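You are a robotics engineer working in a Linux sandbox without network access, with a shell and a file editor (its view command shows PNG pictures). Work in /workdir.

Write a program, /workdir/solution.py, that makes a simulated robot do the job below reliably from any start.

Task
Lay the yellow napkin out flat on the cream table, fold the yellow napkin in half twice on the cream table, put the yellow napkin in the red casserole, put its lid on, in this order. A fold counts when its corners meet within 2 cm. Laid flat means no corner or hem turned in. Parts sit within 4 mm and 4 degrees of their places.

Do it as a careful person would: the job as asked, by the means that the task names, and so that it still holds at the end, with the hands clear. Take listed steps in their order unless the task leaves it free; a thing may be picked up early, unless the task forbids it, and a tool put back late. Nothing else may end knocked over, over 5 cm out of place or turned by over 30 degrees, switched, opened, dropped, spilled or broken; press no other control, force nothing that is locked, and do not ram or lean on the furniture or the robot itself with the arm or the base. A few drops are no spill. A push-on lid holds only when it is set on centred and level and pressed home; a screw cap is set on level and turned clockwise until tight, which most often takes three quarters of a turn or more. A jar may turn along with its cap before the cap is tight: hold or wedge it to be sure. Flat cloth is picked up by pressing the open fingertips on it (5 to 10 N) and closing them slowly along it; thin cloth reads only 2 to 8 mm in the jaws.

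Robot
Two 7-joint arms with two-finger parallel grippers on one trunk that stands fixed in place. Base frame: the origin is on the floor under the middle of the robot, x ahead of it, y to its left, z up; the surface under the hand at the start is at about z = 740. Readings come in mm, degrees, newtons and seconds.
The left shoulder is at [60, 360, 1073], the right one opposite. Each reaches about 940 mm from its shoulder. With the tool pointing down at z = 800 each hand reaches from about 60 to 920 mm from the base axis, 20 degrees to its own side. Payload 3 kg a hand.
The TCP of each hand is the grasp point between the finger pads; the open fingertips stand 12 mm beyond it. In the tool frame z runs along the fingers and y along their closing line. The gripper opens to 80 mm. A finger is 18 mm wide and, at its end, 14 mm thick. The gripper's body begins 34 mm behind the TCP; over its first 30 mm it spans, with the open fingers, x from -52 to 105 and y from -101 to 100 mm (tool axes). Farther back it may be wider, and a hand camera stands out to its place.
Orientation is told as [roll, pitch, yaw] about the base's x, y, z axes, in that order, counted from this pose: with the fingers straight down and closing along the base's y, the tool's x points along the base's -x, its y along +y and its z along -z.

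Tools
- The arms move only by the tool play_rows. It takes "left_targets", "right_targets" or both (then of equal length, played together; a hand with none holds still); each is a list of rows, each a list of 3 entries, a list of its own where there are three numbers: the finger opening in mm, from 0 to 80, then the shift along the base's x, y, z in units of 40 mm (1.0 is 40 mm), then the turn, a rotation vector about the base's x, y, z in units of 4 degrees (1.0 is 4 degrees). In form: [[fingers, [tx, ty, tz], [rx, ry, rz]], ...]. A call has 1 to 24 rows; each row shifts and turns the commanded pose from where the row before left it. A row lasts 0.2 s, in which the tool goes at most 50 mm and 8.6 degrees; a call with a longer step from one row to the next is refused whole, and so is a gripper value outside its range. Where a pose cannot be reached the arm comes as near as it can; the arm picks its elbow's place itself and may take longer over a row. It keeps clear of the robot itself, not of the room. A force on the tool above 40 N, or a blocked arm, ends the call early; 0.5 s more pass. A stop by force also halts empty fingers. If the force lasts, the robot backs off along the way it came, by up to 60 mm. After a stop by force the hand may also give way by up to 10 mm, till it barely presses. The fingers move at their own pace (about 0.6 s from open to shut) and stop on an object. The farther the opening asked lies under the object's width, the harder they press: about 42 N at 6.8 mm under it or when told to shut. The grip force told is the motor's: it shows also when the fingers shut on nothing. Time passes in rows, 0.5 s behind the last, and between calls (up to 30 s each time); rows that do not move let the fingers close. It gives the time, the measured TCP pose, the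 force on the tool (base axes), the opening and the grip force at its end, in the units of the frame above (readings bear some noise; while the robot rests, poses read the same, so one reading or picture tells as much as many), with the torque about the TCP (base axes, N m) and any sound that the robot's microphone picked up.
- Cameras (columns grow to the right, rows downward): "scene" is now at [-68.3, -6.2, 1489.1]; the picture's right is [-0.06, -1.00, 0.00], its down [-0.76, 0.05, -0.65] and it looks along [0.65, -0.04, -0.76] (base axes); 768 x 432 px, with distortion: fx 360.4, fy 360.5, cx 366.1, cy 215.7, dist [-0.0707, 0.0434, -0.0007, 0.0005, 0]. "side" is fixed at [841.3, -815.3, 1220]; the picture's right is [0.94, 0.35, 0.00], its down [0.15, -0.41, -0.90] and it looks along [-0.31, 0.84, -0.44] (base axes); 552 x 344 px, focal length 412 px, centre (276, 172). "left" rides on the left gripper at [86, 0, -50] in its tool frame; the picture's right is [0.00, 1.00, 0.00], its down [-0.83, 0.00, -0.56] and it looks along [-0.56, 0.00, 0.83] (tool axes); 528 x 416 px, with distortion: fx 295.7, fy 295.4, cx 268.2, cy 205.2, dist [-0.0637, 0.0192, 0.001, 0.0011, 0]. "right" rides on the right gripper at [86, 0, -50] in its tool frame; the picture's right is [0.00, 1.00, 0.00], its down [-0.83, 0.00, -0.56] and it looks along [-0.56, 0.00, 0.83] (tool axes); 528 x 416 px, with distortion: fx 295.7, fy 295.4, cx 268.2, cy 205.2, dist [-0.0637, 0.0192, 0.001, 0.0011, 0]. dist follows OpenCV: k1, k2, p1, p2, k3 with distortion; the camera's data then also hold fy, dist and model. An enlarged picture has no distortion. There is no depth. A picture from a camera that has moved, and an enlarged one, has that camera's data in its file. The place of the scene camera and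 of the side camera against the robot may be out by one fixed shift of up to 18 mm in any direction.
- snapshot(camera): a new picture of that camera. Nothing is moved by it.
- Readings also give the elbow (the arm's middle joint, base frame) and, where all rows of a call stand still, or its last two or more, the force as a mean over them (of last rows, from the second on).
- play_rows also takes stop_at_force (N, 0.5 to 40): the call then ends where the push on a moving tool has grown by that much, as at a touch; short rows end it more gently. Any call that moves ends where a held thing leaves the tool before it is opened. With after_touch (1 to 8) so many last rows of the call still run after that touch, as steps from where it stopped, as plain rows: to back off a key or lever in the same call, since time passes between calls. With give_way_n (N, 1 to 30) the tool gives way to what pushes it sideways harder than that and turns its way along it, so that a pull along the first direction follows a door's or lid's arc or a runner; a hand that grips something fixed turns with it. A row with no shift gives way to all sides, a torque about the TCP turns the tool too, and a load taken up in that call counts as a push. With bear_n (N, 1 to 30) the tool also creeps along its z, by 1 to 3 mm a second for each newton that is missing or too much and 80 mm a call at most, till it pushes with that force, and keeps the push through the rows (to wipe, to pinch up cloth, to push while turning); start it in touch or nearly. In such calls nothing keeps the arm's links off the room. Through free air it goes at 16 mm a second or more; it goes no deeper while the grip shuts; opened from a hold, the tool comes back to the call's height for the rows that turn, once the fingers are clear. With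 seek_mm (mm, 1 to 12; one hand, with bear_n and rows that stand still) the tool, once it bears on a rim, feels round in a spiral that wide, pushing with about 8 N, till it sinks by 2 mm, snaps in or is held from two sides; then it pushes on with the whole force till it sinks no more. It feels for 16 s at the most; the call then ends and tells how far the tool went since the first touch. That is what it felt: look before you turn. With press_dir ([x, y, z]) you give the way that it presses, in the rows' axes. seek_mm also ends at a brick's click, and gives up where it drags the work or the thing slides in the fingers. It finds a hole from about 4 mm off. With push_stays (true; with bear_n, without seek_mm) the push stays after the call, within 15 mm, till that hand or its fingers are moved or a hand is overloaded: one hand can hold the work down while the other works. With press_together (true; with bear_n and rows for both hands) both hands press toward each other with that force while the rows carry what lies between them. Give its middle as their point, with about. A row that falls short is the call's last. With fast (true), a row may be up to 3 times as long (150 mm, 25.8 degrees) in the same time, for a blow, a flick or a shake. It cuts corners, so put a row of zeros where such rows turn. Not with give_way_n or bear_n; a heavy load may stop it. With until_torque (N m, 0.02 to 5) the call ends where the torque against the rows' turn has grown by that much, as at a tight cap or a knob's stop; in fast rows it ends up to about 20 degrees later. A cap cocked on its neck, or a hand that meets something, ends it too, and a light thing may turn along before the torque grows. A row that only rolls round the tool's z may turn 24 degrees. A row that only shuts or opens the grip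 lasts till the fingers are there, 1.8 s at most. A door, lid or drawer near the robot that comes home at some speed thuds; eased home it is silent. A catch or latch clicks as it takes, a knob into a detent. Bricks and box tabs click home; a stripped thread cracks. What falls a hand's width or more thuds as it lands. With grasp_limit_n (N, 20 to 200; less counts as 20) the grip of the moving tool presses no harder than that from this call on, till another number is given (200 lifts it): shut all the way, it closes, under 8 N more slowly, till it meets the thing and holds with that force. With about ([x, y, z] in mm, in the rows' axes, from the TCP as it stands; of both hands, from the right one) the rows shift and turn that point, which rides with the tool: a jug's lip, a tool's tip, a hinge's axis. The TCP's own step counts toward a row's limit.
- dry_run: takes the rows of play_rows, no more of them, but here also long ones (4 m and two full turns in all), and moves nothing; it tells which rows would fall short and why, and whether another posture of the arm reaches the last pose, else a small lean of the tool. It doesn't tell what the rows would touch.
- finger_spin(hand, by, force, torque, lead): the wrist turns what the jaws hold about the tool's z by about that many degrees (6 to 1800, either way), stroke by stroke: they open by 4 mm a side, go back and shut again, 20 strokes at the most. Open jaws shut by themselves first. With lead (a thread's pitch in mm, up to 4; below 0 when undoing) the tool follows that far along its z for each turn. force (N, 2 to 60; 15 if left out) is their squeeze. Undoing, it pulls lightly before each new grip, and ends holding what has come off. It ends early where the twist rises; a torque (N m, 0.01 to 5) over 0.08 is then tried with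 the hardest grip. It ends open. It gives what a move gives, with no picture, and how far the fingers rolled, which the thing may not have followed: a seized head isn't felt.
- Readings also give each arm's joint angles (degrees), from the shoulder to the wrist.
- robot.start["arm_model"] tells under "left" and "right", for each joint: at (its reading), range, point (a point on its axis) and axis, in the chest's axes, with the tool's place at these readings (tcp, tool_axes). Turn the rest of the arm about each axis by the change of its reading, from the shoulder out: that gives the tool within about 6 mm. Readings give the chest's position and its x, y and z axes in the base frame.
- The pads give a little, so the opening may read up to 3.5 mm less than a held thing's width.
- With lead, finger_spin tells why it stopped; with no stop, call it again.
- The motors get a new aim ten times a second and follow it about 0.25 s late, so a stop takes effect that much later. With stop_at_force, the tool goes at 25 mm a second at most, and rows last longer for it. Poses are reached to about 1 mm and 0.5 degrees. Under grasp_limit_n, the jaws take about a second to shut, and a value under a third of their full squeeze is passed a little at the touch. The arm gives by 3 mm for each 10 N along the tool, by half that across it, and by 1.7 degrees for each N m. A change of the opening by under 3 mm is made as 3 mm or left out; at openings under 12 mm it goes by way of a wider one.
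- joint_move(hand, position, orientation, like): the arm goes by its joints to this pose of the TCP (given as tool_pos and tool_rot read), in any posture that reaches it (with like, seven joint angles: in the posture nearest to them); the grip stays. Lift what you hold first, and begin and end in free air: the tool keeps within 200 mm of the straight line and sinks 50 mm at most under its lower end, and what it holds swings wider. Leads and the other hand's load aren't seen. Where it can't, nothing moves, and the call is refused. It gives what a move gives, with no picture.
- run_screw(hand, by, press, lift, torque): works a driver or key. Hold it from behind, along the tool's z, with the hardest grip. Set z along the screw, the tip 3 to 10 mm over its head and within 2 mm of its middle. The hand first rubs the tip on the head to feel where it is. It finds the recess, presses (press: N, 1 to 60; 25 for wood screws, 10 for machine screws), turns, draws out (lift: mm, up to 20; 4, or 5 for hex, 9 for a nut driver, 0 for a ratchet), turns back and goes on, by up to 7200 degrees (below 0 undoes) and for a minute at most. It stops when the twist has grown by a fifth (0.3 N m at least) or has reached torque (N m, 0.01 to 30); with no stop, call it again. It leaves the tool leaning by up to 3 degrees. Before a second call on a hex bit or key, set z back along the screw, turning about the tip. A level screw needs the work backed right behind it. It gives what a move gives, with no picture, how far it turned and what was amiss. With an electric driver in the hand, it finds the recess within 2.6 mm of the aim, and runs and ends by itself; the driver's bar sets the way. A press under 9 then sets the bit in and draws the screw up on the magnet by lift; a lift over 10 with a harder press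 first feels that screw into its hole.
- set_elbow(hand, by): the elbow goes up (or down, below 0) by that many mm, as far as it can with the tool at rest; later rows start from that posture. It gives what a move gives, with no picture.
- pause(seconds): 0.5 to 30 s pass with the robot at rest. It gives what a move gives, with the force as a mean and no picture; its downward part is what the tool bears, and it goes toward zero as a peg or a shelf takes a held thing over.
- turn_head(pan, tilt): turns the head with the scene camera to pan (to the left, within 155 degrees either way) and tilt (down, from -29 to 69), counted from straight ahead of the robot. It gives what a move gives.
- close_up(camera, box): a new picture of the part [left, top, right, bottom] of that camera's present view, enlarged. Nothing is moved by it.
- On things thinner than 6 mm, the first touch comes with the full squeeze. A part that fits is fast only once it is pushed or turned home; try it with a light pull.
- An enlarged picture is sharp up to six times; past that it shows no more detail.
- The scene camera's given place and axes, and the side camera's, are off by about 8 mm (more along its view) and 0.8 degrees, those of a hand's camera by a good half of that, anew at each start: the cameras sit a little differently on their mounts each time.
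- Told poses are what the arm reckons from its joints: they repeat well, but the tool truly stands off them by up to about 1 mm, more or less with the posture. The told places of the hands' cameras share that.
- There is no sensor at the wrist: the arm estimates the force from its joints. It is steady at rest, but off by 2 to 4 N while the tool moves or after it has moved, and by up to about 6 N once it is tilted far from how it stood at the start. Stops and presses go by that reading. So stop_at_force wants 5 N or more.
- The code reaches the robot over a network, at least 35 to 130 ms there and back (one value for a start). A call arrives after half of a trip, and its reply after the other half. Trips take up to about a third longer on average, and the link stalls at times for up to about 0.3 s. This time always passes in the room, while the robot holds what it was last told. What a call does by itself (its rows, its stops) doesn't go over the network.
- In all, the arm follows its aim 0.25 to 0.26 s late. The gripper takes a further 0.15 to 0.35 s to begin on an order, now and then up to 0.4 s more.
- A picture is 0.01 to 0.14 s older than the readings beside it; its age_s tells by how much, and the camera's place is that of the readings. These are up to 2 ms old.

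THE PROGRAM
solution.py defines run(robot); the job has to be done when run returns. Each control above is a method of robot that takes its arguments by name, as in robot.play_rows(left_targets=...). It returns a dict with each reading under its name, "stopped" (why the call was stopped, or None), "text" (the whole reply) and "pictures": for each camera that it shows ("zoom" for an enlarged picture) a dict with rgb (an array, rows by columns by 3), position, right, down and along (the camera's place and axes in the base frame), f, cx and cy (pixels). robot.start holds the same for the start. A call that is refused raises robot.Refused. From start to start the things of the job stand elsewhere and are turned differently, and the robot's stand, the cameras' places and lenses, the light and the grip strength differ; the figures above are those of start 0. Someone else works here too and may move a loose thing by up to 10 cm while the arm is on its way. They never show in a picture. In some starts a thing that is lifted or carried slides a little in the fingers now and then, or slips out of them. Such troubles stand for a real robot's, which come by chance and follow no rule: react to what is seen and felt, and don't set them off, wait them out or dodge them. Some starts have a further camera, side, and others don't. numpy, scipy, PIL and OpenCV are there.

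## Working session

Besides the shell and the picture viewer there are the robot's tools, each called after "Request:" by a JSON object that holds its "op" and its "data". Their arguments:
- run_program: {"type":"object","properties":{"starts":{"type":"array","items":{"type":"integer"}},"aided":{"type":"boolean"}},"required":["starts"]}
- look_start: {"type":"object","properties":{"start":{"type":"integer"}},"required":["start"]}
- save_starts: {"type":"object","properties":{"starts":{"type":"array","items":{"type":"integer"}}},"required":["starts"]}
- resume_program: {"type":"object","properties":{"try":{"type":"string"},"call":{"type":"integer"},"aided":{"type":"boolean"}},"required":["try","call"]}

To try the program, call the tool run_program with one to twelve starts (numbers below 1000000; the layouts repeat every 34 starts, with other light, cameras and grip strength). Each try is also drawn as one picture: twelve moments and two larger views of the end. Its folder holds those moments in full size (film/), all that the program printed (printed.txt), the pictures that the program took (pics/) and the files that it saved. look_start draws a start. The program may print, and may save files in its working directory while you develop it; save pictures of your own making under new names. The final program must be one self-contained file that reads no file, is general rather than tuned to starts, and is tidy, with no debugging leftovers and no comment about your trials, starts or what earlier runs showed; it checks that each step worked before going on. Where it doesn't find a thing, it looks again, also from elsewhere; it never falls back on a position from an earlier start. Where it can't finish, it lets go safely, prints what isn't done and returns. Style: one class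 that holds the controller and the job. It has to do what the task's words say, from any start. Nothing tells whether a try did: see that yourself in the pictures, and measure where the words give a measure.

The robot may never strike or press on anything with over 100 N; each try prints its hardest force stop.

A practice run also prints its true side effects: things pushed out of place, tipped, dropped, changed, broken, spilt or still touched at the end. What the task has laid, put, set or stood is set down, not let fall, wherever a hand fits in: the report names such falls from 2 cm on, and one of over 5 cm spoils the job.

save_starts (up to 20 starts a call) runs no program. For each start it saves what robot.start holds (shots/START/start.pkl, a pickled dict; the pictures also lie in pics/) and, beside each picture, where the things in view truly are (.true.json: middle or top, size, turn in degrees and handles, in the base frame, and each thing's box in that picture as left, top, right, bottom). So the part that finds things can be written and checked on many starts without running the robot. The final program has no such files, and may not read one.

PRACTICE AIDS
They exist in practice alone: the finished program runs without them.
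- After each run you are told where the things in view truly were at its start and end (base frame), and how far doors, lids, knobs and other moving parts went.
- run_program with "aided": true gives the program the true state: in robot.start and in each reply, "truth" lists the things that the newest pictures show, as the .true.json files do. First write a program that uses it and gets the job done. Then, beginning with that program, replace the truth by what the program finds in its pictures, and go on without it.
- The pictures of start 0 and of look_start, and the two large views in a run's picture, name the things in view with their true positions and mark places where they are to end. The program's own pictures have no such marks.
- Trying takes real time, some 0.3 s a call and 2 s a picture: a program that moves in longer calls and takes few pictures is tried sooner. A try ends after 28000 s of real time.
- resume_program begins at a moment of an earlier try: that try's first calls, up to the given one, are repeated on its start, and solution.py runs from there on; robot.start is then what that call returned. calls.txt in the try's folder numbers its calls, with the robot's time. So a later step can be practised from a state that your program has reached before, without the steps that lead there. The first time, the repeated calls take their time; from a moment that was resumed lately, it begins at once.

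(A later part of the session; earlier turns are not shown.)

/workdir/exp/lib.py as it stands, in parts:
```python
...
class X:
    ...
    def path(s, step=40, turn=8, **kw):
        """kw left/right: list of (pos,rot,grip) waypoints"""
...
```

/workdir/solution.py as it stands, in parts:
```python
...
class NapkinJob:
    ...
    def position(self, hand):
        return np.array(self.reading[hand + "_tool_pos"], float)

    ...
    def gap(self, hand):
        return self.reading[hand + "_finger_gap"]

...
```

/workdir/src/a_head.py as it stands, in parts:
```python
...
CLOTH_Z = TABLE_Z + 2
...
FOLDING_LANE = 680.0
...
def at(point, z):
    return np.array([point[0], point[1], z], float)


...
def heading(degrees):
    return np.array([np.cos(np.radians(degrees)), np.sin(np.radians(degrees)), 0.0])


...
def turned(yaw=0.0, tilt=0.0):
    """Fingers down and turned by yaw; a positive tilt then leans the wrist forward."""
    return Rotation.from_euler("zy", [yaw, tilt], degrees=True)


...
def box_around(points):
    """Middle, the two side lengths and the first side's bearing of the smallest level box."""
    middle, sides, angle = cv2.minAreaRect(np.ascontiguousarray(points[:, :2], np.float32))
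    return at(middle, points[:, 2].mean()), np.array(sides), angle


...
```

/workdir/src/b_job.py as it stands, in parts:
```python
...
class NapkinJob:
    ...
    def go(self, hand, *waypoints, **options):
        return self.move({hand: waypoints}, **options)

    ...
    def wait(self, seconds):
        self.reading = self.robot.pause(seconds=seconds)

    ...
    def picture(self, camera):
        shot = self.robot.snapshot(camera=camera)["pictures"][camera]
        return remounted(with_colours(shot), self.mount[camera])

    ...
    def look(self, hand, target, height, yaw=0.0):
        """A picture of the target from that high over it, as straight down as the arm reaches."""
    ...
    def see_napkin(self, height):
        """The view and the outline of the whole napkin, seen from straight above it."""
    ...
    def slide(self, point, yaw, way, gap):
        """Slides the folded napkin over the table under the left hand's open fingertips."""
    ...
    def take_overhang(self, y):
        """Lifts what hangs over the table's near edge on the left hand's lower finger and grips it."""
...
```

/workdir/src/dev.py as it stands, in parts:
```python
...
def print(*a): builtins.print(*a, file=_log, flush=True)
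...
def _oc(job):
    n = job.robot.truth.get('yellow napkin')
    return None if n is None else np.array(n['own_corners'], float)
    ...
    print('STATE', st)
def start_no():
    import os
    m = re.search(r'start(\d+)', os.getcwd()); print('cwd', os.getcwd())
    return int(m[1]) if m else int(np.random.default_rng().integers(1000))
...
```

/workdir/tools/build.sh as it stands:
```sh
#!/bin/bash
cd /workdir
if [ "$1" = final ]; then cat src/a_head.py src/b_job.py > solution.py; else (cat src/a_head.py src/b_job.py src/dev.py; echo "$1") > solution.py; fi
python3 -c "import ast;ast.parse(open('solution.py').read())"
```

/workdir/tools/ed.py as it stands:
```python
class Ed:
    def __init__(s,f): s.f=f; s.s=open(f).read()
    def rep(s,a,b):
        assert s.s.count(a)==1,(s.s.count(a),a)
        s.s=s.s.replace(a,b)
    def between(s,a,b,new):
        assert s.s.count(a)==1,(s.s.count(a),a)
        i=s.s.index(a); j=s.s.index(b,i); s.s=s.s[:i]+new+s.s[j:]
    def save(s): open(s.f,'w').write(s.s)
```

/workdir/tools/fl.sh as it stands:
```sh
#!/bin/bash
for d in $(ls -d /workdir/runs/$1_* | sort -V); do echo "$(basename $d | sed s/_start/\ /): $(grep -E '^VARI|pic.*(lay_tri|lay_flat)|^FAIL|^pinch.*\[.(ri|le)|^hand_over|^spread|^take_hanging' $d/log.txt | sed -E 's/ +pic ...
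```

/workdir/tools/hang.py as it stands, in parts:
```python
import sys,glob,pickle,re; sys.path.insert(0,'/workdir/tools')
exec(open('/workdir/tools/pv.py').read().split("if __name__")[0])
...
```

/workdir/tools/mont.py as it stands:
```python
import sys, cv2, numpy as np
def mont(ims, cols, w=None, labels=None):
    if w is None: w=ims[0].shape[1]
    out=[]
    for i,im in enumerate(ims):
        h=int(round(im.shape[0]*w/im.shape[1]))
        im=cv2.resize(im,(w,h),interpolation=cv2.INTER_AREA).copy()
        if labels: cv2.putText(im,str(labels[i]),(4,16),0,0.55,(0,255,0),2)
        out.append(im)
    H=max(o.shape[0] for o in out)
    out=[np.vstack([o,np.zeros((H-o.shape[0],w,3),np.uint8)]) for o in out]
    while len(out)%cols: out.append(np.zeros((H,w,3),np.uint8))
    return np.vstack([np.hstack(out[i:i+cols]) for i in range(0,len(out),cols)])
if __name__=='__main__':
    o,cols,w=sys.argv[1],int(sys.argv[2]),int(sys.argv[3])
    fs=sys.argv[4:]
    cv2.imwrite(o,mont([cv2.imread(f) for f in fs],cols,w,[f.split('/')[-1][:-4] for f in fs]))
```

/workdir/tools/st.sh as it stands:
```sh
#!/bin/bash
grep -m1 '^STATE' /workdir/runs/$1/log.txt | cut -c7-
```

Request:
{"op": "run_program", "data": {"starts": [126,127,128,129,130,131,132,133,134,135,136,137]}}

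```text
start 126: the program ran to its end; ended at 518 s after 251 calls; force stops 0; side effects: none; picture: runs/096_start126/film.png
truly, at the start (base frame, mm): yellow napkin middle [662.0, -316.0, 746.0], its own corners [[588.0, -314.0, 741.0], [484.0, -407.0, 741.0], [669.0, -252.0, 743.0], [859.0, -259.0, 749.0]], 53% lying open; cream table top [647.0, 345.0, 740.0], turned -90.0 degrees; hot box top [415.0, -20.0, 748.0], turned -90.0 degrees; red casserole lid middle [715.0, 78.0, 763.0], turned -143.0 degrees; red casserole middle [415.0, -20.0, 775.0], turned -90.0 degrees
truly, at the end (base frame, mm): yellow napkin middle [418.0, -19.0, 758.0], its own corners [[482.0, -71.0, 757.0], [475.0, -75.0, 751.0], [483.0, -82.0, 750.0], [488.0, -82.0, 749.0]], 23% lying open; cream table top [647.0, 345.0, 740.0], turned -90.0 degrees; red casserole lid middle [415.0, -20.0, 824.0], turned 180.0 degrees
The napkin lies folded in the casserole and the lid is on.

start 127: the program ran to its end; ended at 344 s after 160 calls; force stops 0; side effects: none; picture: runs/096_start127/film.png
truly, at the start (base frame, mm): yellow napkin middle [592.0, -322.0, 746.0], its own corners [[514.0, -317.0, 741.0], [412.0, -409.0, 742.0], [607.0, -266.0, 742.0], [786.0, -259.0, 751.0]], 55% lying open; cream table top [647.0, 295.0, 740.0], turned -90.0 degrees; hot box top [415.0, -70.0, 748.0], turned -90.0 degrees; red casserole lid middle [765.0, 23.0, 763.0], turned -116.0 degrees; red casserole middle [415.0, -70.0, 775.0], turned -90.0 degrees
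truly, at the end (base frame, mm): yellow napkin middle [415.0, -69.0, 759.0], its own corners [[473.0, -119.0, 770.0], [475.0, -122.0, 752.0], [480.0, -134.0, 750.0], [488.0, -130.0, 749.0]], 23% lying open; cream table top [647.0, 295.0, 740.0], turned -90.0 degrees; hot box top [415.0, -70.0, 748.0], turned -90.0 degrees; red casserole lid middle [416.0, -68.0, 824.0], turned -90.0 degrees
The napkin lies folded in the casserole and the lid is on.

start 128: the program ran to its end; ended at 430 s after 196 calls; force stops 0; side effects: none; picture: runs/096_start128/film.png
truly, at the start (base frame, mm): yellow napkin middle [703.0, -290.0, 746.0], its own corners [[626.0, -291.0, 741.0], [526.0, -385.0, 744.0], [720.0, -225.0, 754.0], [898.0, -235.0, 751.0]], 52% lying open; cream table top [647.0, 345.0, 740.0], turned -90.0 degrees; hot box top [415.0, -20.0, 748.0], turned -90.0 degrees; red casserole lid middle [793.0, 101.0, 763.0], turned -105.0 degrees; red casserole middle [415.0, -20.0, 775.0], turned -90.0 degrees
truly, at the end (base frame, mm): yellow napkin middle [418.0, -12.0, 760.0], its own corners [[466.0, -76.0, 755.0], [464.0, -74.0, 752.0], [466.0, -90.0, 753.0], [484.0, -84.0, 749.0]], 24% lying open; cream table top [647.0, 345.0, 740.0], turned -90.0 degrees; red casserole lid middle [416.0, -21.0, 824.0], turned -91.0 degrees
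The napkin lies folded in the casserole and the lid is on.

start 129: the program ran to its end; ended at 348 s after 161 calls; force stops 0; side effects: none; picture: runs/096_start129/film.png
truly, at the start (base frame, mm): yellow napkin middle [718.0, -346.0, 746.0], its own corners [[643.0, -335.0, 741.0], [536.0, -429.0, 741.0], [720.0, -280.0, 744.0], [919.0, -304.0, 750.0]], 52% lying open; cream table top [697.0, 295.0, 740.0], turned -90.0 degrees; hot box top [465.0, -70.0, 748.0], turned -90.0 degrees; red casserole lid middle [784.0, -72.0, 763.0], turned -146.0 degrees; red casserole middle [465.0, -70.0, 775.0], turned -90.0 degrees
truly, at the end (base frame, mm): yellow napkin middle [462.0, -67.0, 757.0], its own corners [[522.0, -119.0, 751.0], [518.0, -121.0, 751.0], [531.0, -132.0, 750.0], [538.0, -131.0, 749.0]], 24% lying open; cream table top [697.0, 295.0, 740.0], turned -90.0 degrees; hot box top [465.0, -70.0, 748.0], turned -90.0 degrees; red casserole lid middle [467.0, -68.0, 824.0], turned 180.0 degrees
The napkin lies folded in the casserole and the lid is on.

start 130: the program ran to its end; ended at 347 s after 161 calls; force stops 0; side effects: none; picture: runs/096_start130/film.png
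truly, at the start (base frame, mm): yellow napkin middle [594.0, -199.0, 746.0], its own corners [[525.0, -214.0, 741.0], [439.0, -328.0, 744.0], [596.0, -132.0, 749.0], [773.0, -102.0, 749.0]], 54% lying open; cream table top [647.0, 445.0, 740.0], turned -90.0 degrees; hot box top [415.0, 80.0, 748.0], turned -90.0 degrees; red casserole lid middle [724.0, 94.0, 763.0], turned -12.0 degrees; red casserole middle [415.0, 80.0, 775.0], turned -90.0 degrees
truly, at the end (base frame, mm): yellow napkin middle [417.0, 87.0, 760.0], its own corners [[473.0, 29.0, 751.0], [475.0, 35.0, 750.0], [471.0, 17.0, 750.0], [480.0, 15.0, 749.0]], 22% lying open; cream table top [647.0, 445.0, 740.0], turned -90.0 degrees; red casserole lid middle [418.0, 78.0, 824.0], turned -1.0 degrees
The napkin lies folded in the casserole and the lid is on.

start 131: the program ran to its end; ended at 362 s after 165 calls; force stops 0; side effects: none; picture: runs/096_start131/film.png
truly, at the start (base frame, mm): yellow napkin middle [631.0, -338.0, 746.0], its own corners [[557.0, -325.0, 741.0], [437.0, -385.0, 742.0], [657.0, -279.0, 744.0], [834.0, -319.0, 751.0]], 53% lying open; cream table top [647.0, 295.0, 740.0], turned -90.0 degrees; hot box top [415.0, -70.0, 748.0], turned -90.0 degrees; red casserole lid middle [738.0, -52.0, 763.0], turned -50.0 degrees; red casserole middle [415.0, -70.0, 775.0], turned -90.0 degrees
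truly, at the end (base frame, mm): yellow napkin middle [421.0, -63.0, 759.0], its own corners [[474.0, -122.0, 759.0], [474.0, -128.0, 753.0], [478.0, -135.0, 754.0], [488.0, -130.0, 749.0]], 22% lying open; cream table top [647.0, 295.0, 740.0], turned -90.0 degrees; hot box top [415.0, -70.0, 748.0], turned -90.0 degrees; red casserole lid middle [415.0, -70.0, 824.0], turned -90.0 degrees
The napkin lies folded in the casserole and the lid is on.

start 132: the program ran to its end; ended at 383 s after 177 calls; force stops 0; side effects: none; picture: runs/096_start132/film.png
truly, at the start (base frame, mm): yellow napkin middle [648.0, -277.0, 746.0], its own corners [[575.0, -267.0, 741.0], [466.0, -360.0, 741.0], [655.0, -213.0, 743.0], [848.0, -229.0, 749.0]], 54% lying open; cream table top [647.0, 345.0, 740.0], turned -90.0 degrees; hot box top [415.0, -20.0, 748.0], turned -90.0 degrees; red casserole lid middle [747.0, 3.0, 763.0], turned 171.0 degrees; red casserole middle [415.0, -20.0, 775.0], turned -90.0 degrees
truly, at the end (base frame, mm): yellow napkin middle [409.0, -26.0, 757.0], its own corners [[472.0, -78.0, 751.0], [466.0, -80.0, 751.0], [478.0, -86.0, 750.0], [494.0, -81.0, 749.0]], 25% lying open; cream table top [647.0, 345.0, 740.0], turned -90.0 degrees; red casserole lid middle [414.0, -20.0, 824.0], turned 180.0 degrees
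The napkin lies folded in the casserole and the lid is on.

start 133: the program ran to its end; ended at 357 s after 171 calls; force stops 0; side effects: none; picture: runs/096_start133/film.png
truly, at the start (base frame, mm): yellow napkin middle [675.0, -213.0, 746.0], its own corners [[602.0, -225.0, 741.0], [518.0, -339.0, 743.0], [681.0, -147.0, 747.0], [855.0, -117.0, 749.0]], 54% lying open; cream table top [697.0, 395.0, 740.0], turned -90.0 degrees; hot box top [465.0, 30.0, 748.0], turned -90.0 degrees; red casserole lid middle [755.0, 93.0, 763.0], turned 91.0 degrees; red casserole middle [465.0, 30.0, 775.0], turned -90.0 degrees
truly, at the end (base frame, mm): yellow napkin middle [465.0, 25.0, 758.0], its own corners [[527.0, -26.0, 755.0], [526.0, -26.0, 754.0], [530.0, -32.0, 750.0], [538.0, -28.0, 749.0]], 22% lying open; cream table top [697.0, 395.0, 740.0], turned -90.0 degrees; hot box top [465.0, 30.0, 748.0], turned -90.0 degrees; red casserole lid middle [465.0, 29.0, 824.0], turned 90.0 degrees
The napkin lies folded in the casserole and the lid is on.

start 134: the program ran to its end; ended at 361 s after 177 calls; force stops 0; side effects: none; picture: runs/096_start134/film.png
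truly, at the start (base frame, mm): yellow napkin middle [633.0, -212.0, 746.0], its own corners [[555.0, -220.0, 741.0], [467.0, -322.0, 742.0], [641.0, -149.0, 743.0], [818.0, -127.0, 751.0]], 53% lying open; cream table top [647.0, 445.0, 740.0], turned -90.0 degrees; hot box top [415.0, 80.0, 748.0], turned -90.0 degrees; red casserole lid middle [732.0, 89.0, 763.0], turned -136.0 degrees; red casserole middle [415.0, 80.0, 775.0], turned -90.0 degrees
truly, at the end (base frame, mm): yellow napkin middle [416.0, 81.0, 760.0], its own corners [[470.0, 31.0, 758.0], [468.0, 29.0, 752.0], [479.0, 18.0, 750.0], [487.0, 19.0, 749.0]], 22% lying open; cream table top [647.0, 445.0, 740.0], turned -90.0 degrees; hot box top [416.0, 78.0, 748.0], turned -91.0 degrees; red casserole lid middle [416.0, 76.0, 824.0], turned 180.0 degrees
Trying the lid again: stopped in row 7 (left hand): the held thing left the tool; the commanded pose is now the measured one
The napkin lies folded in the casserole and the lid is on.

start 135: the program ran to its end; ended at 369 s after 161 calls; force stops 0; side effects: none; picture: runs/096_start135/film.png
truly, at the start (base frame, mm): yellow napkin middle [668.0, -290.0, 746.0], its own corners [[597.0, -300.0, 741.0], [506.0, -407.0, 742.0], [671.0, -223.0, 749.0], [853.0, -204.0, 746.0]], 53% lying open; cream table top [647.0, 345.0, 740.0], turned -90.0 degrees; hot box top [415.0, -20.0, 748.0], turned -90.0 degrees; red casserole lid middle [738.0, 7.0, 763.0], turned -97.0 degrees; red casserole middle [415.0, -20.0, 775.0], turned -90.0 degrees
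truly, at the end (base frame, mm): yellow napkin middle [412.0, -9.0, 758.0], its own corners [[472.0, -63.0, 752.0], [474.0, -65.0, 751.0], [472.0, -84.0, 750.0], [481.0, -86.0, 749.0]], 25% lying open; cream table top [647.0, 345.0, 740.0], turned -90.0 degrees; hot box top [415.0, -20.0, 748.0], turned -90.0 degrees; red casserole lid middle [417.0, -20.0, 824.0], turned -90.0 degrees
The napkin lies folded in the casserole and the lid is on.

start 136: the program ran to its end; ended at 419 s after 200 calls; force stops 0; side effects: none; picture: runs/096_start136/film.png
truly, at the start (base frame, mm): yellow napkin middle [601.0, -295.0, 746.0], its own corners [[530.0, -297.0, 741.0], [428.0, -397.0, 742.0], [607.0, -229.0, 748.0], [794.0, -227.0, 749.0]], 53% lying open; cream table top [647.0, 345.0, 740.0], turned -90.0 degrees; hot box top [415.0, -20.0, 748.0], turned -90.0 degrees; red casserole lid middle [736.0, 67.0, 763.0], turned 24.0 degrees; red casserole middle [415.0, -20.0, 775.0], turned -90.0 degrees
truly, at the end (base frame, mm): yellow napkin middle [415.0, -19.0, 759.0], its own corners [[472.0, -75.0, 759.0], [471.0, -81.0, 751.0], [476.0, -85.0, 750.0], [487.0, -82.0, 749.0]], 23% lying open; cream table top [647.0, 345.0, 740.0], turned -90.0 degrees; hot box top [415.0, -20.0, 748.0], turned -90.0 degrees; red casserole lid middle [415.0, -21.0, 824.0], turned -1.0 degrees
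Trying the lid again: the knob is not in the fingers
Trying the lid again: stopped in row 4 (left hand): the held thing left the tool; the commanded pose is now the measured one
Trying the lid again: stopped in row 6 (left hand): the held thing left the tool; the commanded pose is now the measured one
The napkin lies folded in the casserole and the lid is on.

start 137: the program ran to its end; ended at 351 s after 165 calls; force stops 0; side effects: none; picture: runs/096_start137/film.png
truly, at the start (base frame, mm): yellow napkin middle [671.0, -247.0, 746.0], its own corners [[598.0, -236.0, 741.0], [480.0, -309.0, 743.0], [695.0, -186.0, 748.0], [874.0, -220.0, 750.0]], 53% lying open; cream table top [697.0, 395.0, 740.0], turned -90.0 degrees; hot box top [465.0, 30.0, 748.0], turned -90.0 degrees; red casserole lid middle [775.0, 61.0, 763.0], turned 111.0 degrees; red casserole middle [465.0, 30.0, 775.0], turned -90.0 degrees
truly, at the end (base frame, mm): yellow napkin middle [467.0, 37.0, 758.0], its own corners [[515.0, -26.0, 771.0], [516.0, -28.0, 751.0], [517.0, -39.0, 750.0], [540.0, -34.0, 749.0]], 25% lying open; cream table top [697.0, 395.0, 740.0], turned -90.0 degrees; hot box top [465.0, 30.0, 748.0], turned -90.0 degrees; red casserole lid middle [466.0, 29.0, 824.0], turned 90.0 degrees
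The napkin lies folded in the casserole and the lid is on.
```

```bash
cd /workdir; cp solution.py exp/final_096.py; python3 - <<'E'
import numpy as np
R={126:[[482,-71,757],[475,-75,751],[483,-82,750],[488,-82,749]],127:[[473,-119,770],[475,-122,752],[480,-134,750],[488,-130,749]],128:[[466,-76,755],[464,-74,752],[466,-90,753],[484,-84,749]],129:[[522,-119,751],[518,-121,751],[531,-132,750],[538,-131,749]],130:[[473,29,751],[475,35,750],[471,17,750],[480,15,749]],131:[[474,-122,759],[474,-128,753],[478,-135,754],[488,-130,749]],132:[[472,-78,751],[466,-80,751],[478,-86,750],[494,-81,749]],133:[[527,-26,755],[526,-26,754],[530,-32,750],[538,-28,749]],134:[[470,31,758],[468,29,752],[479,18,750],[487,19,749]],135:[[472,-63,752],[474,-65,751],[472,-84,750],[481,-86,749]],136:[[472,-75,759],[471,-81,751],[476,-85,750],[487,-82,749]],137:[[515,-26,771],[516,-28,751],[517,-39,750],[540,-34,749]]}
for k,c in R.items():
    c=np.array(c,float); D=np.linalg.norm(c[:,None]-c[None],axis=2); D2=np.linalg.norm((c[:,None]-c[None])[...,:2],axis=2); print(k,D.max().round(),D2.max().round(),end=' | ')
E
cat > /tmp/e.py <<'E'
import sys; sys.path.insert(0,'/workdir/tools')
from ed import Ed
e=Ed('/workdir/src/dev.py')
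e.rep('def start_no():','''def peek(job, tag, cam='scene'):
    o = job.robot.snapshot(camera=cam); oc = _oc(job); D = np.linalg.norm(oc[:, None] - oc[None], axis=2)
    print('  peek', job.robot.n, tag, 'all', int(D.max()), 'L', job.position('left').round(), round(job.gap('left'), 1), 'oc0', oc[0].astype(int).tolist(), 'rel', (oc[1:] - oc[0]).astype(int).tolist())
def trace(job, name):
    inner, play = getattr(job, name), job.play
    def spy(*a, **k):
        r = play(*a, **k); peek(job, name); return r
    def traced(*a):
        job.play = spy
        try: return inner(*a)
        finally: job.play = play
    setattr(job, name, traced)
def start_no():''')
e.save()
E
python3 /tmp/e.py; tools/build.sh 'def DEV(job): trace(job, "stow"); job.run()'
```

```text
126 15.0 15.0 | 127 28.0 19.0 | 128 23.0 22.0 | 129 22.0 22.0 | 130 21.0 21.0 | 131 19.0 16.0 | 132 28.0 28.0 | 133 13.0 12.0 | 134 23.0 21.0 | 135 25.0 25.0 | 136 19.0 17.0 | 137 34.0 26.0 | 
```

Request:
{"op": "run_program", "data": {"starts": [127,129,130,132,135,137], "aided": true}}

```text
start 127: the program ran to its end; ended at 528 s after 272 calls; force stops 1, the hardest at 40 N; side effects: none; picture: runs/097_start127/film.png
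truly, at the start (base frame, mm): yellow napkin middle [592.0, -322.0, 746.0], its own corners [[514.0, -317.0, 741.0], [412.0, -409.0, 742.0], [607.0, -266.0, 742.0], [786.0, -259.0, 751.0]], 55% lying open; cream table top [647.0, 295.0, 740.0], turned -90.0 degrees; hot box top [415.0, -70.0, 748.0], turned -90.0 degrees; red casserole lid middle [765.0, 23.0, 763.0], turned -116.0 degrees; red casserole middle [415.0, -70.0, 775.0], turned -90.0 degrees
truly, at the end (base frame, mm): yellow napkin middle [413.0, -63.0, 756.0], its own corners [[472.0, -118.0, 752.0], [472.0, -115.0, 751.0], [474.0, -141.0, 749.0], [490.0, -132.0, 749.0]], 25% lying open; cream table top [647.0, 295.0, 740.0], turned -90.0 degrees; hot box top [415.0, -70.0, 748.0], turned -90.0 degrees; red casserole lid middle [416.0, -70.0, 824.0], turned -90.0 degrees

start 129: the program ran to its end; ended at 341 s after 176 calls; force stops 0; side effects: none; picture: runs/097_start129/film.png
truly, at the start (base frame, mm): yellow napkin middle [718.0, -346.0, 746.0], its own corners [[643.0, -335.0, 741.0], [536.0, -429.0, 741.0], [720.0, -280.0, 744.0], [919.0, -304.0, 750.0]], 52% lying open; cream table top [697.0, 295.0, 740.0], turned -90.0 degrees; hot box top [465.0, -70.0, 748.0], turned -90.0 degrees; red casserole lid middle [784.0, -72.0, 763.0], turned -146.0 degrees; red casserole middle [465.0, -70.0, 775.0], turned -90.0 degrees
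truly, at the end (base frame, mm): yellow napkin middle [464.0, -63.0, 759.0], its own corners [[522.0, -118.0, 757.0], [520.0, -118.0, 752.0], [523.0, -135.0, 750.0], [534.0, -132.0, 749.0]], 23% lying open; cream table top [697.0, 295.0, 740.0], turned -90.0 degrees; hot box top [465.0, -70.0, 748.0], turned -90.0 degrees; red casserole lid middle [466.0, -68.0, 824.0], turned -180.0 degrees

start 130: the program ran to its end; ended at 350 s after 176 calls; force stops 0; side effects: none; picture: runs/097_start130/film.png
truly, at the start (base frame, mm): yellow napkin middle [594.0, -199.0, 746.0], its own corners [[525.0, -214.0, 741.0], [439.0, -328.0, 744.0], [596.0, -132.0, 749.0], [773.0, -102.0, 749.0]], 54% lying open; cream table top [647.0, 445.0, 740.0], turned -90.0 degrees; hot box top [415.0, 80.0, 748.0], turned -90.0 degrees; red casserole lid middle [724.0, 94.0, 763.0], turned -12.0 degrees; red casserole middle [415.0, 80.0, 775.0], turned -90.0 degrees
truly, at the end (base frame, mm): yellow napkin middle [428.0, 89.0, 761.0], its own corners [[472.0, 30.0, 765.0], [471.0, 35.0, 756.0], [463.0, 8.0, 750.0], [473.0, 7.0, 749.0]], 22% lying open; cream table top [647.0, 445.0, 740.0], turned -90.0 degrees; red casserole lid middle [416.0, 77.0, 824.0], turned -1.0 degrees

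start 132: the program ran to its end; ended at 418 s after 209 calls; force stops 0; side effects: none; picture: runs/097_start132/film.png
truly, at the start (base frame, mm): yellow napkin middle [648.0, -277.0, 746.0], its own corners [[575.0, -267.0, 741.0], [466.0, -360.0, 741.0], [655.0, -213.0, 743.0], [848.0, -229.0, 749.0]], 54% lying open; cream table top [647.0, 345.0, 740.0], turned -90.0 degrees; hot box top [415.0, -20.0, 748.0], turned -90.0 degrees; red casserole lid middle [747.0, 3.0, 763.0], turned 171.0 degrees; red casserole middle [415.0, -20.0, 775.0], turned -90.0 degrees
truly, at the end (base frame, mm): yellow napkin middle [420.0, -15.0, 758.0], its own corners [[477.0, -72.0, 751.0], [473.0, -75.0, 751.0], [477.0, -84.0, 750.0], [484.0, -87.0, 749.0]], 23% lying open; cream table top [647.0, 345.0, 740.0], turned -90.0 degrees; red casserole lid middle [415.0, -21.0, 824.0], turned 179.0 degrees

start 135: the program ran to its end; ended at 365 s after 176 calls; force stops 0; side effects: none; picture: runs/097_start135/film.png
truly, at the start (base frame, mm): yellow napkin middle [668.0, -290.0, 746.0], its own corners [[597.0, -300.0, 741.0], [506.0, -407.0, 742.0], [671.0, -223.0, 749.0], [853.0, -204.0, 746.0]], 53% lying open; cream table top [647.0, 345.0, 740.0], turned -90.0 degrees; hot box top [415.0, -20.0, 748.0], turned -90.0 degrees; red casserole lid middle [738.0, 7.0, 763.0], turned -97.0 degrees; red casserole middle [415.0, -20.0, 775.0], turned -90.0 degrees
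truly, at the end (base frame, mm): yellow napkin middle [407.0, -16.0, 758.0], its own corners [[477.0, -63.0, 754.0], [478.0, -59.0, 751.0], [475.0, -81.0, 749.0], [484.0, -72.0, 749.0]], 24% lying open; cream table top [647.0, 345.0, 740.0], turned -90.0 degrees; hot box top [415.0, -20.0, 748.0], turned -90.0 degrees; red casserole lid middle [416.0, -19.0, 824.0], turned -89.0 degrees

start 137: the program ran to its end; ended at 401 s after 202 calls; force stops 0; side effects: none; picture: runs/097_start137/film.png
truly, at the start (base frame, mm): yellow napkin middle [671.0, -247.0, 746.0], its own corners [[598.0, -236.0, 741.0], [480.0, -309.0, 743.0], [695.0, -186.0, 748.0], [874.0, -220.0, 750.0]], 53% lying open; cream table top [697.0, 395.0, 740.0], turned -90.0 degrees; hot box top [465.0, 30.0, 748.0], turned -90.0 degrees; red casserole lid middle [775.0, 61.0, 763.0], turned 111.0 degrees; red casserole middle [465.0, 30.0, 775.0], turned -90.0 degrees
truly, at the end (base frame, mm): yellow napkin middle [462.0, 32.0, 760.0], its own corners [[523.0, -16.0, 751.0], [522.0, -16.0, 751.0], [531.0, -31.0, 750.0], [541.0, -27.0, 749.0]], 24% lying open; cream table top [697.0, 395.0, 740.0], turned -90.0 degrees; hot box top [465.0, 30.0, 748.0], turned -90.0 degrees; red casserole lid middle [465.0, 31.0, 824.0], turned 91.0 degrees
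```

```bash
cd /workdir; grep -E "^  peek|pic.*(first_fold|second_fold|inpot)" runs/097_start135/log.txt | cut -c1-170; for s in 127 129 130 132 137; do echo == $s;  grep -E "^  peek|pic.*(first_fold|second_fold|inpot)" runs/097_start$s/log.txt | sed -E 's/.* all ([0-9]+).*/\1/' | tr '\n' ' '; grep -E "pic.*(second_fold)|^STOP|^FAIL|^Start|^find_lid" runs/097_start$s/log.txt | cut -c1-210; done; python3 tools/pv.py 6 120 runs/097*/v*second_fold*.pkl runs/097*/v*inpot*.pkl
```

```text
  pic 21 call 102 first_fold open 0.52 top 756 pair 6 all 297 oc [[363, 249, 742], [364, 255, 742], [364, 545, 742], [359, 546, 741]]
  pic 23 call 121 second_fold open 0.27 top 766 pair 10 all 15 oc [[520, 615, 741], [514, 615, 742], [528, 621, 742], [519, 613, 744]]
  peek 123 stow all 15 L [470. 674. 758.] 49.6 oc0 [520, 615, 741] rel [[-6, 0, 1], [8, 6, 1], [-1, -2, 3]]
  peek 125 stow all 15 L [471. 674. 756.] 49.6 oc0 [520, 615, 741] rel [[-6, 0, 1], [8, 6, 2], [-1, -2, 4]]
  peek 127 stow all 15 L [405. 680. 755.] 49.6 oc0 [378, 607, 742] rel [[-2, 5, 0], [10, -4, 1], [-1, 0, 5]]
  peek 129 stow all 14 L [374. 680. 756.] 49.6 oc0 [296, 685, 742] rel [[4, 4, 0], [-1, -10, 0], [-1, 2, 5]]
  peek 131 stow all 15 L [302. 679. 756.] 49.6 oc0 [224, 686, 742] rel [[5, 4, 0], [-2, -10, 0], [-1, 2, 4]]
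  peek 133 stow all 15 L [300. 680. 798.] 49.6 oc0 [224, 686, 740] rel [[5, 4, 1], [-1, -10, 2], [0, 3, 4]]
  peek 135 stow all 15 L [370. 680. 959.] 79.6 oc0 [224, 686, 740] rel [[5, 4, 1], [-1, -10, 2], [0, 3, 4]]
  peek 139 stow all 15 L [244. 682. 732.] 79.6 oc0 [224, 686, 740] rel [[5, 4, 1], [-1, -10, 2], [0, 3, 4]]
  peek 141 stow all 15 L [240. 682. 772.] 55.6 oc0 [225, 687, 749] rel [[5, 4, -1], [-1, -10, 1], [0, 2, 3]]
  peek 143 stow all 14 L [234. 681. 748.] 3.2 oc0 [225, 686, 748] rel [[5, 4, 0], [-2, -9, 1], [-1, 3, 2]]
  peek 145 stow all 14 L [469. 500. 997.] 3.2 oc0 [473, 505, 1008] rel [[3, 3, -7], [-5, -6, 1], [2, 1, -1]]
  peek 147 stow all 14 L [ 345.   48. 1001.] 3.2 oc0 [349, 53, 1011] rel [[3, 3, -6], [-5, -6, 2], [2, 1, 0]]
  peek 152 stow all 13 L [442. -47. 783.] 3.2 oc0 [446, -42, 794] rel [[3, 2, -7], [-5, -6, 1], [2, 0, -1]]
  peek 154 stow all 22 L [475. -79. 850.] 16.0 oc0 [477, -63, 754] rel [[1, 4, -3], [-2, -18, -5], [7, -9, -5]]
  peek 156 stow all 22 L [470. -20. 998.] 79.6 oc0 [477, -63, 754] rel [[1, 4, -3], [-2, -18, -5], [7, -9, -5]]
  pic 26 call 157 inpot open 0.24 top 790 pair 13 all 22 oc [[477, -63, 754], [478, -59, 751], [475, -81, 749], [484, -72, 749]]
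== 127
296 26 23 23 23 23 30 28 28 28 23 23 25 25 24 26 26 26 STOP 38 58 stopped in row 1 (right hand): the force on the tool passed its limit at 40 N (the readings are from after the stop); the commanded pose is now the me
FAIL take_hanging_tip 48 73 RuntimeError('the right hand does not hold the napkin')
Starting over with the napkin: the right hand does not hold the napkin.
  pic 43 call 219 second_fold open 0.28 top 765 pair 22 all 26 oc [[521, 608, 741], [515, 612, 742], [539, 621, 741], [524, 604, 751]]
find_lid 261 505  [763.7  22.7 756.6] [-26.1   0.3  -0.4] true {'centre': [765.0, 23.0, 763.0], 'yaw': -116.0, 'tilt': 0} pot [414.6 -70.6 810. ] -0.1 [415.0, -70.0, 775.0]
find_lid 271 524  [415.6 -70.9 818.7] [ 0.1 -0.   0. ] true {'centre': [416.0, -70.0, 824.0], 'yaw': -90.0, 'tilt': 0} pot [414.6 -70.6 810. ] -0.1 [415.0, -70.0, 775.0]
== 129
298 12 12 12 12 11 11 11 11 11 13 11 12 12 12 21 21 21   pic 23 call 121 second_fold open 0.27 top 768 pair 8 all 12 oc [[568, 606, 741], [563, 609, 742], [575, 610, 741], [571, 601, 746]]
find_lid 165 320  [783.7 -71.6 757.6] [34.1  0.4  0. ] true {'centre': [784.0, -72.0, 763.0], 'yaw': -146.0, 'tilt': 0} pot [466.4 -69.  810. ] 0.0 [465.0, -70.0, 775.0]
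find_lid 175 338  [466.9 -67.9 818.8] [ 0.3 -0.  -0.3] true {'centre': [466.0, -68.0, 824.0], 'yaw': -180.0, 'tilt': 0} pot [466.4 -69.  810. ] 0.0 [465.0, -70.0, 775.0]
== 130
299 20 19 19 19 19 19 19 19 19 18 19 19 19 20 28 28 29   pic 23 call 122 second_fold open 0.28 top 767 pair 12 all 20 oc [[520, 610, 741], [512, 612, 742], [531, 618, 741], [526, 607, 743]]
find_lid 164 325  [724.9  94.8 756. ] [-11.9   0.9  -0.6] true {'centre': [724.0, 94.0, 763.0], 'yaw': -12.0, 'tilt': 0} pot [416.3  77.6 810. ] -0.8 [416.0, 78.0, 775.0]
find_lid 174 344  [416.4  77.5 818.5] [-0.8 -0.4  0.1] true {'centre': [416.0, 77.0, 824.0], 'yaw': -1.0, 'tilt': 0} pot [416.3  77.6 810. ] -0.8 [416.0, 78.0, 775.0]
== 132
297 8 8 8 8 8 9 8 8 8 9 9 7 7 8 16 16 17   pic 27 call 145 second_fold open 0.27 top 763 pair 7 all 8 oc [[520, 611, 741], [517, 611, 742], [524, 613, 742], [522, 605, 743]]
find_lid 187 375  [745.9   2.3 755.1] [-8.6 -0.4  0.4] true {'centre': [747.0, 3.0, 763.0], 'yaw': 171.0, 'tilt': 0} pot [413.5 -20.5 810. ] -0.1 [415.0, -20.0, 775.0]
find_lid 196 388  [793.8  45.  754.7] [-8.6 -0.3  0.3] true {'centre': [795.0, 45.0, 763.0], 'yaw': 171.0, 'tilt': 0} pot [413.5 -20.5 810. ] -0.1 [415.0, -20.0, 775.0]
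find_lid 208 414  [414.1 -20.8 818.5] [-0.1  0.2 -0. ] true {'centre': [415.0, -21.0, 824.0], 'yaw': 179.0, 'tilt': 0} pot [413.5 -20.5 810. ] -0.1 [415.0, -20.0, 775.0]
== 137
297 13 13 13 13 12 12 12 12 12 12 13 13 13 13 22 22 22   pic 23 call 120 second_fold open 0.27 top 766 pair 9 all 13 oc [[570, 613, 741], [565, 614, 742], [578, 612, 742], [571, 605, 745]]
find_lid 162 322  [774.4  61.5 756.1] [20.6  0.3  0.2] true {'centre': [775.0, 61.0, 763.0], 'yaw': 111.0, 'tilt': 0} pot [464.6  30.3 810. ] 0.1 [465.0, 30.0, 775.0]
find_lid 173 342  [766.8 -37.8 756.3] [20.9  0.3  0.2] true {'centre': [767.0, -38.0, 763.0], 'yaw': 111.0, 'tilt': 0} pot [464.6  30.3 810. ] 0.1 [465.0, 30.0, 775.0]
STOP 177 349 stopped in row 5 (right hand): the held thing left the tool; the commanded pose is now the measured one
find_lid 189 373  [767.8 -39.1 757. ] [21.1  0.2  0.1] true {'centre': [768.0, -39.0, 763.0], 'yaw': 111.0, 'tilt': 0} pot [464.6  30.3 810. ] 0.1 [465.0, 30.0, 775.0]
find_lid 200 396  [465.   30.4 818.5] [ 0.8 -0.3  0.5] true {'centre': [465.0, 31.0, 824.0], 'yaw': 91.0, 'tilt': 0} pot [464.6  30.3 810. ] 0.1 [465.0, 30.0, 775.0]
```

View /workdir/view/m0.png

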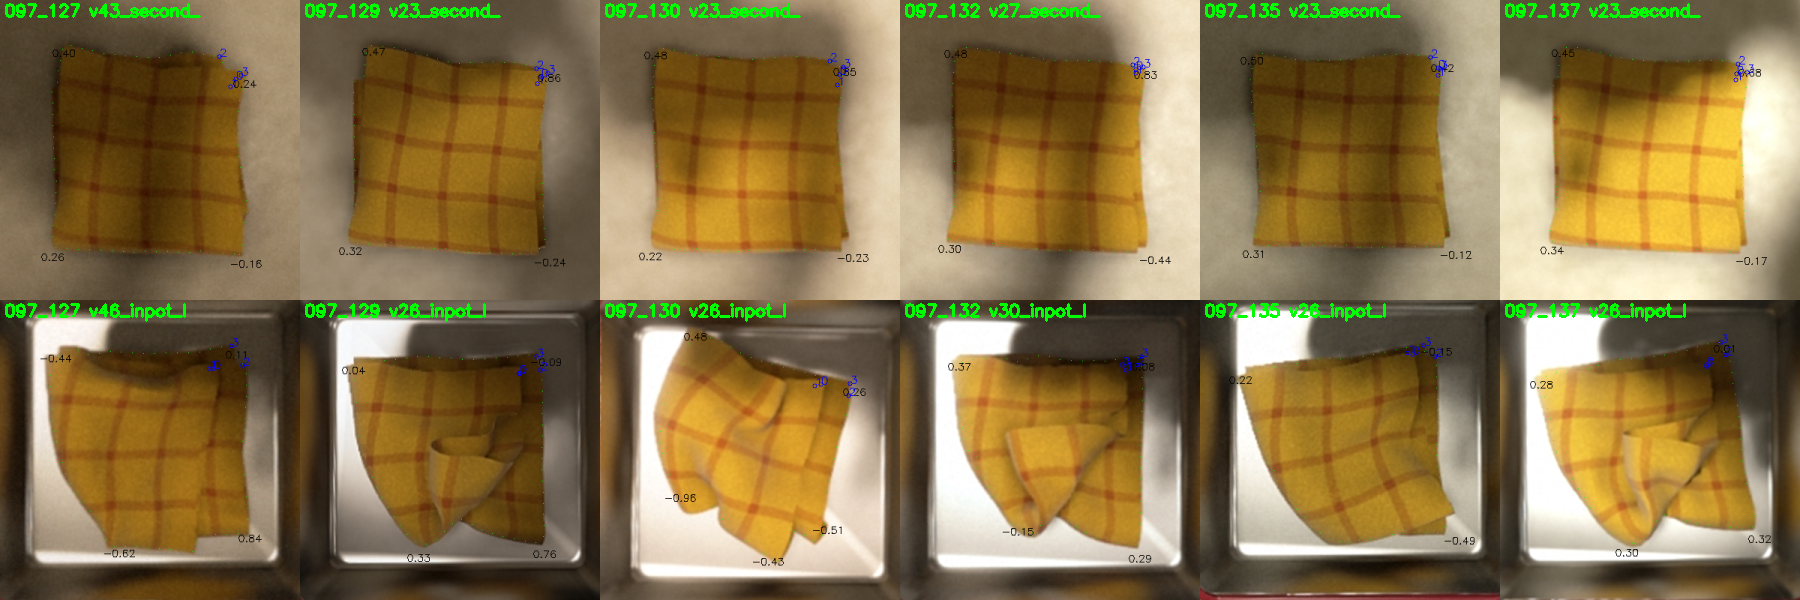

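```bash
cd /workdir; cat > exp/stow_e.py <<'E'
def state_of():
    import glob
    return STATES[start_no()]
def stow_edge(s, corners, yaw, way, path, overhang=32.0):
    y = FOLDING_LANE
    s.slide(corners[[0, 3]].mean(axis=0) + 95 * heading(yaw), yaw, [([s.edge - overhang + 95, y], 0)], 60)
    s.napkin = np.array([s.edge + 60, y, CLOTH_Z])
    _, outline = s.see_napkin(300)
    print('overhang', s.edge - outline[:, 0].min())
    s.take_overhang(box_around(outline)[0][1])
    here = s.position("left")
    s.go("left", (here + [30, 0, 60], turned(90, -55)), ([s.edge + 110, here[1], 900], turned(90, -15)),
         ([470, 500, 1000], turned(45)), step=25)
    def over(d, z): return at(s.pot + d * way * heading(s.pot_yaw + 90), z), turned(s.pot_yaw)
    s.go("left", over(path[0][0], 980), step=25); s.wait(1); s.picture('scene')
    s.go("left", *[over(*p) for p in path], step=12); peek(s, 'laid'); s.picture('left')
    s.go("left", (None, None, 16), (None,), over(70, 783), over(70, 850), step=12)
    s.napkin = at(s.pot, CLOTH_Z); s.look('left', s.pot, 270); peek(s, 'end')
DIRECT = [(-85, 900), (-76, 884), (-45, 856), (0, 815), (36, 783)]
E
python3 - <<'E'
import subprocess
st={n:eval(subprocess.check_output(['/workdir/tools/st.sh',f'097_start{n}']).decode()) for n in (127,129,130,132,135,137)}
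open('/workdir/exp/states97.py','w').write('STATES = '+repr(st)+'\n')
E
tools/build.sh "$(cat exp/states97.py exp/stow_e.py)
def DEV(job):
    restore(job, state_of()); job.napkin = np.array([job.edge + 195, 685, CLOTH_Z])
    c, y = job.see_folded(280, [(0, 999)] * 4)
    stow_edge(job, c, y, 1 if start_no() in (135, 137) else -1, DIRECT)"
```

```text
(no output)
```

Request:
{"op": "resume_program", "data": {"try": "097_start135", "call": 121, "aided": true}}

```text
start 135: the program ran to its end; ended at 312 s after 25 calls; force stops 0; side effects: none; picture: runs/098_start135/film.png
truly, at the start (base frame, mm): yellow napkin middle [668.0, -290.0, 746.0], its own corners [[597.0, -300.0, 741.0], [506.0, -407.0, 742.0], [671.0, -223.0, 749.0], [853.0, -204.0, 746.0]], 53% lying open; cream table top [647.0, 345.0, 740.0], turned -90.0 degrees; hot box top [415.0, -20.0, 748.0], turned -90.0 degrees; red casserole lid middle [738.0, 7.0, 763.0], turned -97.0 degrees; red casserole middle [415.0, -20.0, 775.0], turned -90.0 degrees
truly, at the end (base frame, mm): yellow napkin middle [409.0, -15.0, 752.0], its own corners [[338.0, -72.0, 749.0], [337.0, -73.0, 750.0], [344.0, -90.0, 749.0], [340.0, -89.0, 751.0]], 28% lying open; cream table top [647.0, 345.0, 740.0], turned -90.0 degrees; hot box top [415.0, -20.0, 748.0], turned -90.0 degrees; red casserole lid middle [738.0, 7.0, 763.0], turned -97.0 degrees; red casserole middle [415.0, -20.0, 775.0], turned -90.0 degrees
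```

Request:
{"op": "resume_program", "data": {"try": "097_start129", "call": 121, "aided": true}}

```text
start 129: the program ran to its end; ended at 299 s after 24 calls; force stops 0; side effects: none; picture: runs/099_start129/film.png
truly, at the start (base frame, mm): yellow napkin middle [718.0, -346.0, 746.0], its own corners [[643.0, -335.0, 741.0], [536.0, -429.0, 741.0], [720.0, -280.0, 744.0], [919.0, -304.0, 750.0]], 52% lying open; cream table top [697.0, 295.0, 740.0], turned -90.0 degrees; hot box top [465.0, -70.0, 748.0], turned -90.0 degrees; red casserole lid middle [784.0, -72.0, 763.0], turned -146.0 degrees; red casserole middle [465.0, -70.0, 775.0], turned -90.0 degrees
truly, at the end (base frame, mm): yellow napkin middle [488.0, -95.0, 764.0], its own corners [[408.0, -109.0, 753.0], [431.0, -118.0, 750.0], [436.0, -123.0, 749.0], [430.0, -169.0, 749.0]], 24% lying open; cream table top [697.0, 295.0, 740.0], turned -90.0 degrees; hot box top [465.0, -70.0, 748.0], turned -90.0 degrees; red casserole lid middle [784.0, -72.0, 763.0], turned -146.0 degrees; red casserole middle [465.0, -70.0, 775.0], turned -90.0 degrees
```

```bash
cd /workdir; grep -hE "peek|pic|overh|FAIL|EXC|STOP|SHORT" runs/09[89]*/log.txt | cut -c1-170; python3 tools/pv.py 5 0 runs/09[89]*/v*.pkl
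```

```text
  pic 1 call 3 DEV open 0.27 top 766 pair 10 all 15 oc [[520, 615, 741], [514, 615, 742], [528, 621, 742], [519, 613, 744]]
  pic 2 call 9 stow_edge open 0.26 top 760 pair 11 all 16 oc [[365, 611, 741], [359, 611, 742], [374, 617, 741], [362, 608, 744]]
overhang 32.74461515470685
take_overhang 13 289  gaps 3.2 79.6 L [234.4 681.3 747.1] R [ 430.  -479.1 1060.5]
  pic 3 call 18 stow_edge open 0.08 top 994 pair 32 all 54 oc [[348, -77, 847], [343, -90, 850], [354, -103, 839], [346, -131, 852]]
  peek 20 laid all 19 L [414.  16. 784.] 2.8 oc0 [338, -71, 749] rel [[-1, -2, 1], [5, -19, 0], [2, -18, 3]]
  pic 4 call 21 stow_edge open 0.23 top 798 pair 4 all 20 oc [[338, -71, 749], [337, -73, 750], [343, -90, 749], [340, -89, 752]]
  pic 5 call 24 stow_edge open 0.28 top 774 pair 5 all 19 oc [[338, -72, 749], [337, -73, 750], [344, -90, 749], [340, -89, 751]]
  peek 25 end all 18 L [470. -20. 998.] 80.0 oc0 [338, -72, 749] rel [[-1, -1, 1], [6, -18, 0], [2, -17, 2]]
  pic 1 call 3 DEV open 0.27 top 768 pair 8 all 12 oc [[568, 606, 741], [563, 609, 742], [575, 610, 741], [571, 601, 746]]
  pic 2 call 9 stow_edge open 0.28 top 762 pair 8 all 12 oc [[413, 610, 741], [408, 613, 742], [420, 613, 741], [415, 604, 746]]
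overhang 33.094387436711315
take_overhang 13 277  gaps 3.0 79.6 L [284.5 683.  746.4] R [ 429.9 -479.8 1060.3]
  pic 3 call 17 stow_edge open 0.09 top 994 pair 54 all 68 oc [[377, 44, 871], [410, 19, 837], [411, 18, 838], [413, -4, 840]]
  peek 19 laid all 40 L [ 466. -106.  784.] 2.7 oc0 [381, -19, 756] rel [[27, 29, -6], [30, 25, -7], [23, 1, -7]]
  pic 4 call 20 stow_edge open 0.23 top 797 pair 24 all 40 oc [[381, -19, 756], [408, 10, 750], [411, 6, 749], [404, -18, 749]]
  pic 5 call 23 stow_edge open 0.24 top 790 pair 46 all 64 oc [[408, -109, 753], [431, -118, 750], [436, -123, 749], [430, -169, 749]]
  peek 24 end all 64 L [521. -69. 998.] 80.0 oc0 [408, -109, 753] rel [[23, -9, -3], [28, -14, -4], [22, -60, -4]]
```

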